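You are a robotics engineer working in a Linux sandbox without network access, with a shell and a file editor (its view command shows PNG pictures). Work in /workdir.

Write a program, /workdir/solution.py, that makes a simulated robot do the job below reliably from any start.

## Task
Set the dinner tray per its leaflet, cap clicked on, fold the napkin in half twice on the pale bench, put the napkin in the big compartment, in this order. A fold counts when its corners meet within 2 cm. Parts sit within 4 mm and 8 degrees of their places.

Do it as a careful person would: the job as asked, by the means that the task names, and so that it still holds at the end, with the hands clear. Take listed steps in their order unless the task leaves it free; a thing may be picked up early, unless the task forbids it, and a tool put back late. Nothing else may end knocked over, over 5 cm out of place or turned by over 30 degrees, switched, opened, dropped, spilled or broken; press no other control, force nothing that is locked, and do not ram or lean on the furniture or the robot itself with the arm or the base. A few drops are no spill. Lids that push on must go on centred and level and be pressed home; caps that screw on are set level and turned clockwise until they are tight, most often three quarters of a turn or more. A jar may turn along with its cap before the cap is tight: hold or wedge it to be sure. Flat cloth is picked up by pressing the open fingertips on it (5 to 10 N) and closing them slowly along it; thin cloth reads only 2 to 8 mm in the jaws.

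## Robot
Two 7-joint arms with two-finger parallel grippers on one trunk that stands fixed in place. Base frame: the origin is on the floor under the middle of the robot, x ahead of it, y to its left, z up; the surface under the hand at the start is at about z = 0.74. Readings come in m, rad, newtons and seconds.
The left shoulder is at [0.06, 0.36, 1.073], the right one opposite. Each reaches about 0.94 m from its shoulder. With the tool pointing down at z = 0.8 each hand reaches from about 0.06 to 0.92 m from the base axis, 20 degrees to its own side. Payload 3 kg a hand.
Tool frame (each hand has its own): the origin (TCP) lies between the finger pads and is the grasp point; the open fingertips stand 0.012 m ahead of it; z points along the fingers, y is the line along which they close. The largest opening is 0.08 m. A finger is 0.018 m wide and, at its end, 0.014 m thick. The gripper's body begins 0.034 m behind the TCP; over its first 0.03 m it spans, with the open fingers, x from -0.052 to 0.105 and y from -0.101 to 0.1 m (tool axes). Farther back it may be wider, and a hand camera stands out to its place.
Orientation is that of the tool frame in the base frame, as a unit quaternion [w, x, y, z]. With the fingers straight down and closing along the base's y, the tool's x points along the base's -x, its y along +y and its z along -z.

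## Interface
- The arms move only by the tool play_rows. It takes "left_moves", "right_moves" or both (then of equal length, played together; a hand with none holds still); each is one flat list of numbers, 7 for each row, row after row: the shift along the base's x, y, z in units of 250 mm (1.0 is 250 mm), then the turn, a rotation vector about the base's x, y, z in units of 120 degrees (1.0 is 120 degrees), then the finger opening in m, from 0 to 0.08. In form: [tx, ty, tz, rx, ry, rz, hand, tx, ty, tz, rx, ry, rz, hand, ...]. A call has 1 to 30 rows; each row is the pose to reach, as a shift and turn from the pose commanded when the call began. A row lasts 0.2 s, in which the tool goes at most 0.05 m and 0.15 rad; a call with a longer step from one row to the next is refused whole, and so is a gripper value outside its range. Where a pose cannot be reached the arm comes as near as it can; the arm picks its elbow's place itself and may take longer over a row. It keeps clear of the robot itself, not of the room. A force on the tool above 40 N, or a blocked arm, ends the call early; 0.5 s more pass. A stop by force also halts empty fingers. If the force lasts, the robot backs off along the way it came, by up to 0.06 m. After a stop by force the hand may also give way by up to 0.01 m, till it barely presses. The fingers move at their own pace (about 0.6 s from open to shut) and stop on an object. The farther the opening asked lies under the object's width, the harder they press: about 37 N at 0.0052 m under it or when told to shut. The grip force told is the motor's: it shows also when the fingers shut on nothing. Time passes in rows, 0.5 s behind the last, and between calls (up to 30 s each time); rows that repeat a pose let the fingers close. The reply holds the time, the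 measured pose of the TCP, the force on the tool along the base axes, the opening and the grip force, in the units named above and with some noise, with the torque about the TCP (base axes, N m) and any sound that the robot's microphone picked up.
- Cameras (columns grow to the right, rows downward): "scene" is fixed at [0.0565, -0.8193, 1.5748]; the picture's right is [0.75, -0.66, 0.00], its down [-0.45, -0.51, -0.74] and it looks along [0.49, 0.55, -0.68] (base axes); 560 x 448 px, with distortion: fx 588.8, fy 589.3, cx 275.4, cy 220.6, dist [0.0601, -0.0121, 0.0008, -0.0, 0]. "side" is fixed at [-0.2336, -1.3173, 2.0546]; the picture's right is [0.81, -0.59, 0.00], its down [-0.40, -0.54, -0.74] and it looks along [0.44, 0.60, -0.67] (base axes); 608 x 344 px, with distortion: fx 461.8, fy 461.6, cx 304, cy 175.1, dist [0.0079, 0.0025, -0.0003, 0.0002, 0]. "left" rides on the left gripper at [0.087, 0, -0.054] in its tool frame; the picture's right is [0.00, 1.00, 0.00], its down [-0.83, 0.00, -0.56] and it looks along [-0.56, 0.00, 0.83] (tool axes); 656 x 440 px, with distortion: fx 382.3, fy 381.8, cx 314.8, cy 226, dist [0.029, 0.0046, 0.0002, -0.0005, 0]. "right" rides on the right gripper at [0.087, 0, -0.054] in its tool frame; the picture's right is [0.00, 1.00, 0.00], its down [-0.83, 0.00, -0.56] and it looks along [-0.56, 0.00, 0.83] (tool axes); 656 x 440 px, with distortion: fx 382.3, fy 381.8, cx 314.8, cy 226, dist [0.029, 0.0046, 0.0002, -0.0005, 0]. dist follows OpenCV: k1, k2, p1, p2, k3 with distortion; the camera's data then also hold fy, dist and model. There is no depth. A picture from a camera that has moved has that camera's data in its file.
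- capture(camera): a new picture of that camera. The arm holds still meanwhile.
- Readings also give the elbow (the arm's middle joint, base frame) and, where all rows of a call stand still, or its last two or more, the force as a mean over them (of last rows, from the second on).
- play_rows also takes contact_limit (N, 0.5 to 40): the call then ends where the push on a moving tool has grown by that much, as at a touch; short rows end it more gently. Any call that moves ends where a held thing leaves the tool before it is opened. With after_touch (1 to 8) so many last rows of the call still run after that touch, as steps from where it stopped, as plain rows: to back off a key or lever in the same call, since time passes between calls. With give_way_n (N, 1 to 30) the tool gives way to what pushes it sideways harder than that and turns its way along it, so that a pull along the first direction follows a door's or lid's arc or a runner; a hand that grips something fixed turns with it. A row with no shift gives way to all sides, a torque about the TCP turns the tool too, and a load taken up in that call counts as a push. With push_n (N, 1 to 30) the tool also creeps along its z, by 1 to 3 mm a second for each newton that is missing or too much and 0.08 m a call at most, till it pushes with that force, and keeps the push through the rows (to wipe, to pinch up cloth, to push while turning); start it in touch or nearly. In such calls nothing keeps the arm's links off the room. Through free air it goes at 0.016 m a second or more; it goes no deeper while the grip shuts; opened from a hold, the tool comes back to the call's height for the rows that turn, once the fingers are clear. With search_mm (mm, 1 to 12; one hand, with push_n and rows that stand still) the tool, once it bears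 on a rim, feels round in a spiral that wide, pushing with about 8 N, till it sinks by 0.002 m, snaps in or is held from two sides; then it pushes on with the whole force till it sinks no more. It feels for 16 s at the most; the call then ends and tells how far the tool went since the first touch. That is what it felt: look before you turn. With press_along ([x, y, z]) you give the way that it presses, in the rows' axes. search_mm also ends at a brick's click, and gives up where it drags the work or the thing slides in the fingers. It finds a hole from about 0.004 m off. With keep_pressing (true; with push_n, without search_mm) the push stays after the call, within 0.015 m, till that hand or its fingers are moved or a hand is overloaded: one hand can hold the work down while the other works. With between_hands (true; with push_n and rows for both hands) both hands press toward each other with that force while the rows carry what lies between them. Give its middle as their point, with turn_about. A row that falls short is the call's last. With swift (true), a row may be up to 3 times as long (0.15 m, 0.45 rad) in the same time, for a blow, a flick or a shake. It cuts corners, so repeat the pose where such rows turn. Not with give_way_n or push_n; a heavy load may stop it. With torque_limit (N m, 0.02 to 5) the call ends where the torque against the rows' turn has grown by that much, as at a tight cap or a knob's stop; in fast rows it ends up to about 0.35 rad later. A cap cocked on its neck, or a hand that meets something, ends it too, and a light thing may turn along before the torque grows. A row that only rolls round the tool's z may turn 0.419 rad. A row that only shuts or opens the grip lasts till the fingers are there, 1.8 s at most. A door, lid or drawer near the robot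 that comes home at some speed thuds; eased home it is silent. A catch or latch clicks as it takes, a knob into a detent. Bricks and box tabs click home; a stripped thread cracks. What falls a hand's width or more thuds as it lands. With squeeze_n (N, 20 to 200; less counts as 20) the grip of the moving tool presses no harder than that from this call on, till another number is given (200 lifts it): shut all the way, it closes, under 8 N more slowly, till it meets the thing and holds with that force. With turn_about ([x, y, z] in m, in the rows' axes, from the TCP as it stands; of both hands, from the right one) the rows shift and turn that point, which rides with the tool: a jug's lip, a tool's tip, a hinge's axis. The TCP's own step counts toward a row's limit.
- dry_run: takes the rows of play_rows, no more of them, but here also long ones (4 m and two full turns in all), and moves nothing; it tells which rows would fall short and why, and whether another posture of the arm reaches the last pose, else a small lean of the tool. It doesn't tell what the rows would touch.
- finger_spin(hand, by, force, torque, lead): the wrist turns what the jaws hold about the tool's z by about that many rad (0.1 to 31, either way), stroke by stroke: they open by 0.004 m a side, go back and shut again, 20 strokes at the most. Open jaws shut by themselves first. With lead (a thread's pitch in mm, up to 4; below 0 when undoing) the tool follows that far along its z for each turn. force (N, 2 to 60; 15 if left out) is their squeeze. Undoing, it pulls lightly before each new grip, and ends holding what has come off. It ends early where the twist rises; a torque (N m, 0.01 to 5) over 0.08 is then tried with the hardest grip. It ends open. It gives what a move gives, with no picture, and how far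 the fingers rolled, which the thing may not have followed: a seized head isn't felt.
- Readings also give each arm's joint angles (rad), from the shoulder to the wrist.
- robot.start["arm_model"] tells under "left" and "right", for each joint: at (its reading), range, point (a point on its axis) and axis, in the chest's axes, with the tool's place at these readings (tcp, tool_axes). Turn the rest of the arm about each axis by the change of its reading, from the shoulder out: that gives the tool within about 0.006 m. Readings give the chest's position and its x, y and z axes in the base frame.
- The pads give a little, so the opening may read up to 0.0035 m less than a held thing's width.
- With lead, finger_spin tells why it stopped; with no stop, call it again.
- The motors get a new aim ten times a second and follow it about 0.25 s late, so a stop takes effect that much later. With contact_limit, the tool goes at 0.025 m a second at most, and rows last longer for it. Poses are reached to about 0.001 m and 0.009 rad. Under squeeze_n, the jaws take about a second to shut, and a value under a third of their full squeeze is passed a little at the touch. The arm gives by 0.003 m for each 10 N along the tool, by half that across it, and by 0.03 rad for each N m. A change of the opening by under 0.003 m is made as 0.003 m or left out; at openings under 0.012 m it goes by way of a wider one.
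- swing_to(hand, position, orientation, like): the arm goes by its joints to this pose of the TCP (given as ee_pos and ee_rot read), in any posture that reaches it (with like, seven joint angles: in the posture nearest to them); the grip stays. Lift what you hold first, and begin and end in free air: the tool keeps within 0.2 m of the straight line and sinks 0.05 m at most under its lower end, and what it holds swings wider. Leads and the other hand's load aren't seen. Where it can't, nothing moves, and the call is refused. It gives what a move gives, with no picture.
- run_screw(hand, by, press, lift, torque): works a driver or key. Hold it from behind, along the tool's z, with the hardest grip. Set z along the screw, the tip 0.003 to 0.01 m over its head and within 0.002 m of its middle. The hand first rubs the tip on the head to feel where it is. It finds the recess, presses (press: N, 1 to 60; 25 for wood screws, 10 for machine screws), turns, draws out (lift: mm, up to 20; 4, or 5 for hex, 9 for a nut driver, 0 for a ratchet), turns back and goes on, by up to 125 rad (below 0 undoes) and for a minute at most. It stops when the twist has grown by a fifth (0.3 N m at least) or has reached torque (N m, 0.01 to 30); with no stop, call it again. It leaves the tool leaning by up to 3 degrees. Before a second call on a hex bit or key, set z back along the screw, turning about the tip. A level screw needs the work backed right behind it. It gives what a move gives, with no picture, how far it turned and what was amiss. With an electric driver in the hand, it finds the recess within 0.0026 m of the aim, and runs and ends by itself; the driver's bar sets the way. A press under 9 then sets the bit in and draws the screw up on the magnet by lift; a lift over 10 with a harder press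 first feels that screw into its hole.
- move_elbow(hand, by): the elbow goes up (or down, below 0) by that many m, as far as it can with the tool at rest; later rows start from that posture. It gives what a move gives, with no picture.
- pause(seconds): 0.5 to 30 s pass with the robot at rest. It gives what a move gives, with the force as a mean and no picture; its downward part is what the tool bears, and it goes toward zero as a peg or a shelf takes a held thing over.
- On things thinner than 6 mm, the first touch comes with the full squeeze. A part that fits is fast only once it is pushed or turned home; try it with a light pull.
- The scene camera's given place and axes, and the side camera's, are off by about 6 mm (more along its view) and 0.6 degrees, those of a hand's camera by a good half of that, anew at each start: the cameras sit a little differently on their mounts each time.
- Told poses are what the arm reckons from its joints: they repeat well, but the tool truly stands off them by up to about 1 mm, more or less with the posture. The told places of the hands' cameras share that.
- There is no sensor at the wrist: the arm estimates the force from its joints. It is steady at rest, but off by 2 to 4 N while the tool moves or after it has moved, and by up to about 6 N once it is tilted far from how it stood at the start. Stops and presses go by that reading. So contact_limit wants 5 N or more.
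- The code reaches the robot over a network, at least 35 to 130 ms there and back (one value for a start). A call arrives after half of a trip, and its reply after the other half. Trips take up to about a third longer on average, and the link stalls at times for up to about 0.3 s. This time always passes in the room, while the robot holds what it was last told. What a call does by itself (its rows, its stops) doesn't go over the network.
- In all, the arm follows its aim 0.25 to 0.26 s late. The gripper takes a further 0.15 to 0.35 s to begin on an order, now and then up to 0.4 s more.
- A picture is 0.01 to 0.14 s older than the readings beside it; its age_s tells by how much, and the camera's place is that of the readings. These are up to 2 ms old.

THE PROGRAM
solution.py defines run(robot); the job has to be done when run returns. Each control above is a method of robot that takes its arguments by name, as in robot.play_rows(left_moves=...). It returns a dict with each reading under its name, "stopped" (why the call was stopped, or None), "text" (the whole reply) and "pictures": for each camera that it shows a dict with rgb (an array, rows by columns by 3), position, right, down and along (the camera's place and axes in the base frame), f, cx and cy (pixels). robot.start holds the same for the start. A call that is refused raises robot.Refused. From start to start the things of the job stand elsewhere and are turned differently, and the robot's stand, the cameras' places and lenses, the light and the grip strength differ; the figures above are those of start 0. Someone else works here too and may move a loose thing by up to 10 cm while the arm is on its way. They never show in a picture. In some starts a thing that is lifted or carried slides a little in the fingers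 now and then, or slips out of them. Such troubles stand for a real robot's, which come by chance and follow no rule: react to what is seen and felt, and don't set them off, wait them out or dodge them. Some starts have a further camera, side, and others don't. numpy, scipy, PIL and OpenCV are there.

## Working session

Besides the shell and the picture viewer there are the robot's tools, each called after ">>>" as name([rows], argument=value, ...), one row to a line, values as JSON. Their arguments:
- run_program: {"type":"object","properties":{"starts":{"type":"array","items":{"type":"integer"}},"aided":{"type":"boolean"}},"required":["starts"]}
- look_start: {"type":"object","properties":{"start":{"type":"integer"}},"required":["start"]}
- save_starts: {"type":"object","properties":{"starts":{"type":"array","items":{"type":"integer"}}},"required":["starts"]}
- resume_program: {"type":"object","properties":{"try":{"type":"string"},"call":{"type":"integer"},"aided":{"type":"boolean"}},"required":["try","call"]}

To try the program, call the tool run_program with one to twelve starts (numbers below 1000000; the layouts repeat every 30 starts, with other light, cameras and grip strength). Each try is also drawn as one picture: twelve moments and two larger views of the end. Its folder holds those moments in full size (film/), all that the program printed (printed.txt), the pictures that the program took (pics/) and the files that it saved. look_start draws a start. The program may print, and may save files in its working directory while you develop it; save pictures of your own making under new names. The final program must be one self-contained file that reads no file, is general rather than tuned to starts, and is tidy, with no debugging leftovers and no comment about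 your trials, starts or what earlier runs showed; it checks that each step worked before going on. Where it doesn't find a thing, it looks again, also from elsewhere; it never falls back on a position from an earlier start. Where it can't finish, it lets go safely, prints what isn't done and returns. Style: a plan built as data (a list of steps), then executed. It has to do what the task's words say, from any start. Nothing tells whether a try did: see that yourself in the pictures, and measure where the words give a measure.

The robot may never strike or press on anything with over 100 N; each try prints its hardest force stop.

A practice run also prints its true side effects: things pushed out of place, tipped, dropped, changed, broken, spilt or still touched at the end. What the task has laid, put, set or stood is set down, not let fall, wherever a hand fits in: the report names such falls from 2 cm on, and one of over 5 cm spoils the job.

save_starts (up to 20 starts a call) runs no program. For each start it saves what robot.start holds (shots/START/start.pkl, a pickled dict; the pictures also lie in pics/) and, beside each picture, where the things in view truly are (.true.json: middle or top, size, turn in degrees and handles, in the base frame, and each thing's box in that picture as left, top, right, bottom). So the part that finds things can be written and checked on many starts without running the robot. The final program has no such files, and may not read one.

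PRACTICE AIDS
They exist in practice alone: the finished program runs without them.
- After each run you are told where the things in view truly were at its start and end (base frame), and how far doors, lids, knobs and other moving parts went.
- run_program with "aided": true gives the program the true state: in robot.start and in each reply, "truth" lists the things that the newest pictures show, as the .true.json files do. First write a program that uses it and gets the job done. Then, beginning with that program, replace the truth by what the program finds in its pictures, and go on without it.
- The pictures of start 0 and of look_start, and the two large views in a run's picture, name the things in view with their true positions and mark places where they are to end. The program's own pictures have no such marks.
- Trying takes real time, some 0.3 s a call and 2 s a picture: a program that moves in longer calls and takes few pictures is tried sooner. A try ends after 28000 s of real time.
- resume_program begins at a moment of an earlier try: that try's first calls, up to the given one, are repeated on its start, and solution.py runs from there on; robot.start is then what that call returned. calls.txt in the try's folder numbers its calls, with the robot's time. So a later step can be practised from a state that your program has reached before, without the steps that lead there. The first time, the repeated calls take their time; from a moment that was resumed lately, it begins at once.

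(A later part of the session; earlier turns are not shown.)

```bash
cd /workdir; ls; ls src dev tools; wc -l src/* dev/*.py
```

```text
dev
pics
runs
shots
solution.py
src
start0
tools
variant
view
dev:
__pycache__
base.py
ce.py
cf.py
cl.py
cw.py
dbg.py
harness.py
kin.py
mounts.pkl
pipe.py
t1.py

src:
a_base.py
b_arms.py
c_view.py
d_things.py
f_job.py

tools:
build.sh
crop.py
gaps.py
log.sh
montage.py
nap.sh
pics.sh
rec.py
recs.py
sum.sh
   88 src/a_base.py
  129 src/b_arms.py
  174 src/c_view.py
   64 src/d_things.py
   81 src/f_job.py
  155 dev/base.py
   68 dev/ce.py
   60 dev/cf.py
   43 dev/cl.py
  407 dev/cw.py
   63 dev/dbg.py
   25 dev/harness.py
   16 dev/kin.py
   89 dev/pipe.py
   80 dev/t1.py
 1542 total
```

```bash
cd /workdir; cat src/a_base.py src/b_arms.py
```

```text
"""Sets the dinner tray, folds the napkin twice and lays it in the big compartment."""
import copy
import math
from collections import namedtuple

import cv2
import numpy as np
from scipy import ndimage
from scipy.optimize import least_squares
from scipy.spatial.transform import Rotation

HANDS = ("left", "right")
UP = np.array([0.0, 0.0, 1.0])
BENCH = 0.74                # height of the bench top
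TIP = 0.012                 # the fingertips stand this far ahead of the TCP
WIDE = 0.08                 # the largest opening
ROW_TIME = 0.2
CAMERA = np.array([0.087, 0.0, -0.054])     # a hand's camera and its line of sight, in tool axes
SIGHT = np.array([-0.5626, 0.0, 0.8267])
FINGERS_DOWN = Rotation.from_quat([0.0, 1.0, 0.0, 0.0])


class Failed(Exception):
    """Something that could not be done."""


# ---------------------------------------------------------------- geometry (m and degrees)

def norm(v):
    return np.linalg.norm(v, axis=-1)


def unit(v):
    v = np.asarray(v, float)
    return v / np.maximum(norm(v), 1e-12)[..., None]


def heading(angle):
    return np.stack([np.cos(np.radians(angle)), np.sin(np.radians(angle))], -1)


def bearing(v):
    return math.degrees(math.atan2(v[1], v[0]))


def left_of(v):
    v = np.asarray(v, float)
    return np.stack([-v[..., 1], v[..., 0]], -1)


def wrap(angle, period=360.0):
    return (angle + period / 2) % period - period / 2


def at(xy, z):
    xy = np.asarray(xy, float)[..., :2]
    return np.concatenate([xy, np.broadcast_to(z, xy.shape[:-1])[..., None]], -1)


def placed(local, pose):
    """Plane points given in the frame of a pose (x, y, yaw), in the base frame."""
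    local, ahead = np.asarray(local, float), heading(pose[2])
    return np.asarray(pose[:2]) + local[..., :1] * ahead + local[..., 1:2] * left_of(ahead)


def seen_from(points, pose):
    """The inverse of placed."""
    offset, ahead = np.asarray(points, float)[..., :2] - pose[:2], heading(pose[2])
    return np.stack([offset @ ahead, offset @ left_of(ahead)], -1)


def down(yaw=0.0, pitch=0.0):
    """Fingers down. At yaw 0 the camera is on the robot's side; pitch leans the fingertips toward it."""
    return Rotation.from_euler("yz", [pitch, yaw], degrees=True) * FINGERS_DOWN


def tips_at(point, rotation, opening=None):
    """The waypoint that brings the fingertips to a point."""
    return np.asarray(point, float) - rotation.apply([0, 0, TIP]), rotation, opening


def looking_at(xy, height, yaw=0.0, pitch=34.0, opening=WIDE):
    """The waypoint from which a hand's camera, this high over the bench, has a spot in its middle."""
    rotation = down(yaw, pitch)
    sight = rotation.apply(SIGHT)
    return at(xy, BENCH) + sight * height / sight[2] - rotation.apply(CAMERA), rotation, opening


# ---------------------------------------------------------------- arms

SHOULDER = {"left": np.array([0.06, 0.36]), "right": np.array([0.06, -0.36])}
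WRIST_MIDDLE = {"left": -45.0, "right": 45.0}   # the middle of the yaw's range, from the arm's bearing
WRIST_SWING = 150.0
SAFE_HEIGHT = 0.89                              # the TCP passes over all that lies on the bench


def free_yaw(hand, xy, yaw):
    """The yaw as the wrist counts it at this spot, and how far it lies from the end of its range."""
    middle = bearing(xy[:2] - SHOULDER[hand]) + WRIST_MIDDLE[hand]
    return middle + wrap(yaw - middle), WRIST_SWING - abs(wrap(yaw - middle))


class Arms:
    """Moves the hands through waypoints (position, rotation, opening); None keeps the last value."""

    def __init__(self, robot):
        self.robot = robot
        self.state = robot.start
        self.grip = {hand: min(WIDE, robot.start[hand + "_opening"]) for hand in HANDS}

    def pos(self, hand):
        return np.array(self.state[hand + "_ee_pos"], float)

    def rot(self, hand):
        w, x, y, z = self.state[hand + "_ee_rot"]
        return Rotation.from_quat([x, y, z, w])

    def tips(self, hand):
        return self.pos(hand) + self.rot(hand).apply([0, 0, TIP])

    def yaw(self, hand):
        return free_yaw(hand, self.pos(hand), bearing(self.rot(hand).apply([0, 1, 0])) - 90)[0]

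    def opening(self, hand):
        return self.state[hand + "_opening"]

    def call(self, name, **arguments):
        reply = getattr(self.robot, name)(**arguments)
        if "left_ee_pos" in reply:
            self.state = reply
        return reply

    def _rows(self, paths, speed, turn_speed):
        """Cuts the legs between waypoints into rows, the same number for both hands."""
        last = {hand: (self.pos(hand), self.rot(hand), self.grip[hand]) for hand in paths}
        rows = {hand: [] for hand in paths}
        for leg in zip(*paths.values()):
            goals, count = {}, 1
            for hand, waypoint in zip(paths, leg):
                given = tuple(waypoint) + (None,) * (3 - len(waypoint))
                p, r, g = (old if new is None else new for old, new in zip(last[hand], given))
                goals[hand] = (np.asarray(p, float), r, g)
                count = max(count, math.ceil(norm(p - last[hand][0]) / (speed * ROW_TIME)),
                            math.ceil((r * last[hand][1].inv()).magnitude() / (turn_speed * ROW_TIME)))
            for hand, (p, r, g) in goals.items():
                p0, r0, _ = last[hand]
                turn = (r * r0.inv()).as_rotvec()
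                rows[hand] += [(p0 + (p - p0) * k / count, Rotation.from_rotvec(turn * k / count) * r0, g)
                               for k in range(1, count + 1)]
            last = goals
        return rows

    def _moves(self, rows):
        moves = {}
        for hand, own in rows.items():
            p0, r0 = self.pos(hand), self.rot(hand)
            moves[hand + "_moves"] = [float(v) for p, r, g in own for v in (
                *((p - p0) / 0.25), *((r * r0.inv()).as_rotvec() / math.radians(120)), np.clip(g, 0, WIDE))]
        return moves

    def follow(self, paths, speed=0.2, turn_speed=0.7, **options):
        """Plays {hand: waypoints}; gives why it was stopped, or None."""
        rows = self._rows(paths, speed, turn_speed)
        total = len(next(iter(rows.values())))
        size = math.ceil(total / math.ceil(total / 30))
        for first in range(0, total, size):
            part = {hand: own[first:first + size] for hand, own in rows.items()}
            reply = self.call("play_rows", **self._moves(part), **options)
            self.grip.update({hand: own[-1][2] for hand, own in part.items()})
            if reply["stopped"]:
                return reply["stopped"]
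            for hand, own in part.items():
                p, r, _ = own[-1]
                if "push_n" not in options and (norm(self.pos(hand) - p) > 0.015
                                                or (self.rot(hand) * r.inv()).magnitude() > 0.08):
                    return f"the {hand} arm fell short"
        return None

    def move(self, hand, *waypoints, **options):
        return self.follow({hand: list(waypoints)}, **options)

    def go(self, *poses, **options):
        """Plays a list of {hand: waypoint}, which has to run through."""
        stopped = self.follow({hand: [pose[hand] for pose in poses] for hand in poses[0]}, **options)
        if stopped:
            raise Failed(stopped)

    def rise(self, hand, by, opening=None):
        return self.move(hand, (self.pos(hand) + by * UP, None, opening), speed=0.12)

    def straighten(self, hand, slack=0.7):
        """Brings the elbow back over the line from shoulder to hand, if it has wandered off."""
        joints = self.state[hand + "_joint angles"]
        toward = math.radians(bearing(self.pos(hand)[:2] - SHOULDER[hand]))
        if max(abs(joints[2]), abs(joints[4])) > slack:
            self.go({hand: (at(self.pos(hand), max(self.pos(hand)[2], SAFE_HEIGHT + 0.06)),)})
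            roll = toward - math.radians(self.yaw(hand))
            side = 1 if hand == "right" else -1
            self.call("swing_to", hand=hand, position=self.state[hand + "_ee_pos"],
                      orientation=self.state[hand + "_ee_rot"],
                      like=[side * toward, joints[1], 0.0, joints[3], 0.0, joints[5], side * roll])

    def travel(self, **goals):
        """Takes empty hands up, over and down to their waypoints, turning each wrist the way it can."""
        legs = [{}, {}, {}, {}]
        for hand, (position, rotation, opening) in goals.items():
            self.straighten(hand)
            here = self.pos(hand)
            first, last = (at(p, max(p[2], SAFE_HEIGHT)) for p in (here, position))
            turn = free_yaw(hand, position, bearing(rotation.apply([0, 1, 0])) - 90)[0] - self.yaw(hand)
            halfway = Rotation.from_euler("z", -turn / 2, degrees=True) * rotation
            for leg, waypoint in zip(legs, [(first,), ((first + last) / 2, halfway, opening), (last, rotation),
                                            (position,)]):
                leg[hand] = waypoint
        self.go(*legs, speed=0.24)
```

```bash
cd /workdir; cat src/c_view.py src/d_things.py src/f_job.py
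```

```text
# ---------------------------------------------------------------- pictures

BENCH_TINT = np.array([0.12, -0.23])        # log(R/G) and log(B/G) of the pale bench in neutral light
FINGER_ROW = 350                            # the fingers show from this row down


def ramp(value, low, high):
    return np.clip((value - low) / (high - low), 0, 1)


class View:
    """A hand camera's picture. mount corrects the camera's place and axes, cast its colours."""

    def __init__(self, picture, mount=np.zeros(6), cast=np.zeros(2)):
        self.told = (np.array(picture["position"], float),
                     Rotation.from_matrix(np.array([picture["right"], picture["down"], picture["along"]]).T))
        self.f = np.array([picture["f"], picture.get("fy", picture["f"])], float)
        self.centre = np.array([picture["cx"], picture["cy"]], float)
        self.dist = np.array(picture.get("dist", np.zeros(5)), float)
        self.rgb = np.asarray(picture["rgb"])
        smooth = cv2.GaussianBlur(self.rgb.astype(np.float32), (0, 0), 0.8)
        self.tone = np.sqrt(smooth / 255)
        level = np.log(smooth + 6)
        self.red = level[..., 0] - level[..., 1] - np.float32(cast[0])
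        self.blue = level[..., 2] - level[..., 1] - np.float32(cast[1])
        self.light = level[..., 1] - np.percentile(level[::4, ::4, 1], 90).astype(np.float32)
        self._mount(mount)

    def _mount(self, mount):
        position, rotation = self.told
        self.origin = position + rotation.apply(mount[:3])
        self.axes = (rotation * Rotation.from_rotvec(mount[3:])).as_matrix()

    def remounted(self, mount):
        other = copy.copy(self)
        other._mount(mount)
        return other

    def colour_cast(self):
        """How far the bench's tint in this picture lies from its tint in neutral light."""
        tints = np.stack([self.red, self.blue], -1)[self.light > -0.35] - BENCH_TINT
        cast = np.zeros(2)
        for reach in (0.16, 0.08, 0.05):
            near = tints[norm(tints - cast) < reach]
            cast = np.median(near, 0) if len(near) > 2000 else cast
        return cast

    def project(self, points):
        q = (np.asarray(points, float) - self.origin) @ self.axes
        depth = np.maximum(q[..., 2], 1e-3)
        x, y = np.clip(q[..., 0] / depth, -1.6, 1.6), np.clip(q[..., 1] / depth, -1.6, 1.6)
        k1, k2, p1, p2, k3 = self.dist
        r2 = x * x + y * y
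        radial = 1 + r2 * (k1 + r2 * (k2 + r2 * k3))
        u = x * radial + 2 * p1 * x * y + p2 * (r2 + 2 * x * x)
        v = y * radial + p1 * (r2 + 2 * y * y) + 2 * p2 * x * y
        return np.stack([u, v], -1) * self.f + self.centre

    def on_plane(self, pixels, z):
        """Where the rays through these pixels meet the height z."""
        matrix = np.array([[self.f[0], 0, self.centre[0]], [0, self.f[1], self.centre[1]], [0, 0, 1]])
        flat = cv2.undistortPoints(np.asarray(pixels, float).reshape(-1, 1, 2), matrix, self.dist).reshape(-1, 2)
        rays = np.column_stack([flat, np.ones(len(flat))]) @ self.axes.T
        return (self.origin + rays * ((z - self.origin[2]) / np.minimum(rays[:, 2], -0.05))[:, None])[:, :2]

    def shows(self, pixels, margin=3, last_row=FINGER_ROW):
        u, v = pixels[..., 0], pixels[..., 1]
        return (u > margin) & (u < self.rgb.shape[1] - 1 - margin) & (v > margin) & (v < last_row - margin)

    @staticmethod
    def sample(image, pixels):
        pixels = np.asarray(pixels, np.float32)
        rows = pixels.reshape(len(pixels), -1, 2)
        values = cv2.remap(np.asarray(image, np.float32), rows[..., 0], rows[..., 1], cv2.INTER_LINEAR,
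                           borderMode=cv2.BORDER_REPLICATE)
        return values.reshape(pixels.shape[:-1] + image.shape[2:])

    def from_above(self, image, grid, z):
        """An image's values on a grid of bench points at the height z, 0 where they are out of the picture."""
        pixels = self.project(at(grid, z))
        return self.sample(image, pixels) * self.shows(pixels)

    def edges(self, points, tangents, reach, image):
        """Looks across a model's outline for edges, up to reach pixels off.

        Gives the edges' pixels, their normals, and their contrast (0 where out of the picture)."""
        pixels = self.project(points)
        normals = left_of(unit(self.project(points + 1e-4 * tangents) - pixels))
        steps = np.arange(-reach - 1.5, reach + 1.6, 0.5)
        lines = self.sample(image, pixels[:, None] + steps[:, None] * normals[:, None])
        slopes = norm((lines[:, 4:] - lines[:, :-4]).reshape(len(pixels), len(steps) - 4, -1))
        before, middle, after = slopes[:, :-2], slopes[:, 1:-1], slopes[:, 2:]
        steps = steps[3:-3]
        peaks = middle * (middle >= before) * (middle > after)
        best = np.argmax(peaks * np.exp(-0.5 * (steps / reach) ** 2), 1)
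        a, b, c, contrast = (v[np.arange(len(best)), best] for v in (before, middle, after, peaks))
        offsets = steps[best] + np.clip(0.25 * (a - c) / np.minimum(a - 2 * b + c, -1e-9), -0.25, 0.25)
        return pixels + offsets[:, None] * normals, normals, contrast * self.shows(pixels)


def settle(misses, start, spread, guess, weights, scale):
    """Robust least squares from a guess on; spread tells how far each parameter may lie from start."""
    x = (guess - start) / spread
    for _ in range(6):
        here = misses(start + x * spread)
        slopes = np.stack([misses(start + (x + step) * spread) - here for step in 0.01 * np.eye(len(x))], 1) / 0.01
        weighted = slopes.T * weights / (1 + (here / scale) ** 2)
        x = x - np.linalg.solve(weighted @ slopes + np.eye(len(x)), weighted @ here + x)
    return start + x * spread


def fit_outline(model, start, spread, reaches, guide=None, guess=None, faint=0.03):
    """Moves a model's parameters till its outline lies on the pictures' edges.

    model(parameters) lists (view, points, tangents). The wide searches go by the map guide(view), if given.
    Gives the parameters and the share of the outline in view that has an edge under it."""
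    start = np.asarray(start, float)
    best = start if guess is None else guess
    for reach in reaches:
        found = [view.edges(points, tangents, reach, guide(view) if guide and reach > 3 else view.tone)
                 for view, points, tangents in model(best)]
        pixels, normals, contrast = (np.concatenate(column) for column in zip(*found))
        weights = ramp(contrast, faint / 2, faint * 2)

        def misses(parameters):
            drawn = np.concatenate([view.project(points) for view, points, _ in model(parameters)])
            return np.sum((drawn - pixels) * normals, -1)

        best = settle(misses, start, np.asarray(spread, float), best, weights / 4, max(0.7, reach / 5))
    shown = sum(np.sum(view.shows(view.project(points))) for view, points, _ in model(best))
    return best, np.sum((np.abs(misses(best)) < 1.2) * weights) / max(shown, len(weights) / 2)


def outline_of(corners, z, step=0.004, inset=0.008):
    """Points and tangents along the sides of a level polygon."""
    points, tangents = [], []
    for a, b in zip(corners, np.roll(corners, -1, 0)):
        points.append(np.linspace(a + inset * unit(b - a), b - inset * unit(b - a), round(norm(b - a) / step)))
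        tangents.append(np.tile(unit(b - a), (len(points[-1]), 1)))
    return at(np.concatenate(points), z), at(np.concatenate(tangents), 0)


def rectangle(length, width):
    return np.array([[-1, -1], [1, -1], [1, 1], [-1, 1]]) * [length / 2, width / 2]


def circle(radius, z, count=40):
    """Points and tangents round a level circle."""
    outward = heading(np.arange(count) * 360 / count)
    return at(radius * outward, z), at(left_of(outward), 0)


def joined(*outlines):
    return tuple(np.concatenate(column) for column in zip(*outlines))


def moved(outline, pose):
    """A level outline, shifted and turned to a pose."""
    points, tangents = outline
    return at(placed(points, pose), points[:, 2]), at(placed(tangents, (0, 0, pose[2])), tangents[:, 2])


def grid_round(xy, reach, step):
    ticks = np.arange(-reach, reach + step / 2, step)
    return np.asarray(xy[:2]) + np.stack(np.meshgrid(ticks, ticks, indexing="ij"), -1)


def patches(mask, least):
    """The mask's connected patches of at least so many cells, largest first."""
    labels, _ = ndimage.label(mask)
    sizes = np.bincount(labels.ravel())[1:]
    return [labels == index + 1 for index in np.argsort(-sizes) if sizes[index] >= least]


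# ---------------------------------------------------------------- the trays and the parts

TRAY_SIZE, TRAY_TOP, TRAY_FLOOR = np.array([0.338, 0.248]), 0.757, 0.745
PREP_SIZE, PREP_TOP, PREP_FLOOR = np.array([0.240, 0.250]), 0.756, 0.744
CUP_WELL, DISH_WELL, FLASK_WELL = (-0.093, 0.075), (-0.093, 0.0), (-0.093, -0.075)     # in the tray's frame
COMPARTMENT = (0.055, 0.0)
STICK_LENGTH, STICK_WIDTH = 0.21, 0.007
STICK_ON_RESTS, STICK_IN_SLOT = 0.756, 0.7535       # heights of a chopstick's underside

# grip: height of the TCP over the foot; width: what the jaws then read; opening: to come down round it
Part = namedtuple("Part", "name radius height grip width opening")
CUP = Part("tea cup", 0.028, 0.072, 0.055, 0.0546, 0.080)
DISH = Part("dipping dish", 0.029, 0.027, 0.0265, 0.0557, 0.078)
LID = Part("tea cup lid", 0.029, 0.029, 0.030, 0.0147, 0.040)
FLASK = Part("vinegar flask", 0.019, 0.070, 0.043, 0.0378, 0.062)
CAP = Part("flask cap", 0.015, 0.020, 0.015, 0.0288, 0.052)
PARTS = (CUP, DISH, LID, FLASK, CAP)


TRAY_RIM = outline_of(rectangle(*TRAY_SIZE), TRAY_TOP)
TRAY_LINES = joined(TRAY_RIM, outline_of(rectangle(0.215, 0.235) + COMPARTMENT, TRAY_TOP),
                    outline_of(rectangle(0.028, 0.235) + (-0.1485, 0), TRAY_TOP),
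                    *(moved(circle(radius, TRAY_TOP), (*well, 0))
                      for well, radius in ((CUP_WELL, 0.027), (DISH_WELL, 0.027), (FLASK_WELL, 0.021))))
PREP_RIM = outline_of(rectangle(*PREP_SIZE), PREP_TOP - 0.003, inset=0.016)


def tray_colour(view):
    return ramp(view.red + view.blue, -0.05, 0.2)


def prep_colour(view):
    return ramp(view.blue - view.red, -0.30, -0.14)


def find_box(view, colour, size, z, near):
    """The rough pose of a tray of this colour and size, turned by less than 45 degrees; None if there is none."""
    grid = grid_round(near, 0.36, 0.003)
    mask = ndimage.binary_opening(view.from_above(colour, grid, z) > 0.5, iterations=3)
    for patch in patches(mask, 0.4 * np.prod(size) / 0.003 ** 2):
        centre, _, angle = cv2.minAreaRect(grid[patch].astype(np.float32))
        pose = np.r_[centre, wrap(angle, 90)]
        if np.all(np.abs(np.ptp(seen_from(grid[patch], pose), axis=0) - size) < 0.03):
            return pose
    return None


def fit_tray(views, pose, mount, unsure):
    """The dinner tray's pose, and the camera's mount if that is unsure (1) rather than known (0)."""
    spread = np.r_[0.01, 0.01, 3, np.r_[[0.004] * 3, [0.007] * 3] * max(unsure, 1e-3)]
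    best = start = np.r_[pose, mount]
    for outline, reaches in ((TRAY_RIM, (16, 6) if unsure else (8,)), (TRAY_LINES, (3, 2))):
        best, held = fit_outline(lambda p: [(view.remounted(p[3:]), *moved(outline, p)) for view in views],
                                 start, spread, reaches, tray_colour, guess=best)
    return best[:3], best[3:], held


def find_prep_tray(view, near):
    pose = find_box(view, prep_colour(view) * (view.light > -2.2), PREP_SIZE, PREP_TOP, near)
    if pose is None:
        return None
    return fit_outline(lambda p: [(view, *moved(PREP_RIM, p))], pose, (0.01, 0.01, 3), (12, 5), prep_colour)[0]


# ---------------------------------------------------------------- what is known of the scene

class Job:
    def __init__(self, robot):
        self.arms = Arms(robot)
        self.mount = {hand: np.zeros(6) for hand in HANDS}
        self.cast = {}
        self.tray = None        # the dinner tray's and the prep tray's (x, y, yaw)
        self.prep = None
        self.parts = {}         # where each round part's foot was last seen
        self.sticks = []        # the chopsticks last seen, as (x, y, yaw, underside)

    def look(self, hand, waypoint=None):
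        if waypoint is not None:
            self.arms.travel(**{hand: waypoint})
        picture = self.arms.call("capture", camera=hand)["pictures"][hand]
        if hand not in self.cast:
            self.cast[hand] = View(picture).colour_cast()
        return View(picture, self.mount[hand], self.cast[hand])

    def posts(self, without=None):
        """All that stands in a hand's way, as rows of x, y, radius and top."""
        rows = [[*foot[:2], part.radius, foot[2] + part.height] for part, foot in self.parts.items() if part != without]
        for pose, size, top in ((self.tray, TRAY_SIZE, TRAY_TOP), (self.prep, PREP_SIZE, PREP_TOP)):
            rim = placed(outline_of(rectangle(*size - 0.006), 0, 0.008, 0)[0], pose)
            rows += [[x, y, 0.003, top] for x, y in rim]
        for stick in self.sticks:
            if stick is not without:
                along = np.linspace([-STICK_LENGTH / 2, 0], [STICK_LENGTH / 2, 0], 25)
                rows += [[x, y, STICK_WIDTH / 2, stick[3] + STICK_WIDTH] for x, y in placed(along, stick)]
        return np.array(rows)


def hand_boxes(opening):
    """The hand as boxes: from and to along its camera's side, half the width, and the underside over the TCP."""
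    return [(-0.010, 0.010, opening / 2 + 0.015, -TIP), (-0.014, 0.014, opening / 2 + 0.024, 0.012),
            (-0.032, 0.032, 0.101, 0.034), (0.0, 0.107, 0.024, 0.034)]


def gaps(xy, yaw, boxes, posts):
    """For each box and post, the level gap between them and the TCP height at which the box passes over."""
    local = seen_from(posts, (xy[0], xy[1], yaw + 180))
    near, far, half, underside = np.array(boxes).T[:, :, None]
    along = np.maximum(np.maximum(near - local[:, 0], local[:, 0] - far), 0)
    across = np.maximum(np.abs(local[:, 1]) - half, 0)
    return np.hypot(along, across) - posts[:, 2], posts[:, 3] - underside


def room_at(position, yaw, opening, posts):
    gap, passing = gaps(position, yaw, hand_boxes(opening), posts)
    return np.min(gap[passing > position[2] - 0.002], initial=0.012)


def best_yaw(position, opening, posts, liked):
    """The right hand's yaw that leaves the most room round a grasp."""
    yaws = [yaw for yaw in range(-60, 165, 5) if free_yaw("right", position, yaw)[1] > 10]
    return max(yaws, key=lambda yaw: room_at(position, yaw, opening, posts) - 2e-5 * abs(yaw - liked))


def carry_path(start, goal, yaws, load, posts, lanes):
    """Waypoints that keep a load (a box like the hand's) just over all on its way, by the lowest lane."""
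    best = None
    for lane in lanes:
        corners = np.array([start[:2], [lane, start[1]], [lane, goal[1]], goal[:2]])
        way = np.r_[0, np.cumsum(norm(np.diff(corners, axis=0)) + 1e-6)]
        along = np.linspace(0, way[-1], math.ceil(way[-1] / 0.02) + 1)
        track = np.stack([np.interp(along, way, column) for column in corners.T], 1)
        turns = np.interp(along, way[1] + (way[2] - way[1]) * np.array([0.3, 0.7]), yaws)
        heights = []
        for xy, yaw in zip(track, turns):
            gap, passing = gaps(xy, yaw, hand_boxes(2 * load[2]) + [load], posts)
            heights.append(np.max(passing[gap < 0.012], initial=TRAY_TOP - load[3]) + 0.010)
        heights[0], heights[-1] = max(heights[0], start[2]), max(heights[-1], goal[2])
        heights = ndimage.maximum_filter1d(heights, 3)
        heights = np.max(heights - 0.7 * np.abs(along[:, None] - along), 1)
        cost = np.sum(heights - BENCH) * along[1]
        if best is None or cost < best[0]:
            best = cost, [(at(xy, z), down(yaw)) for xy, z, yaw in zip(track, heights, turns)]
    return best[1]
```

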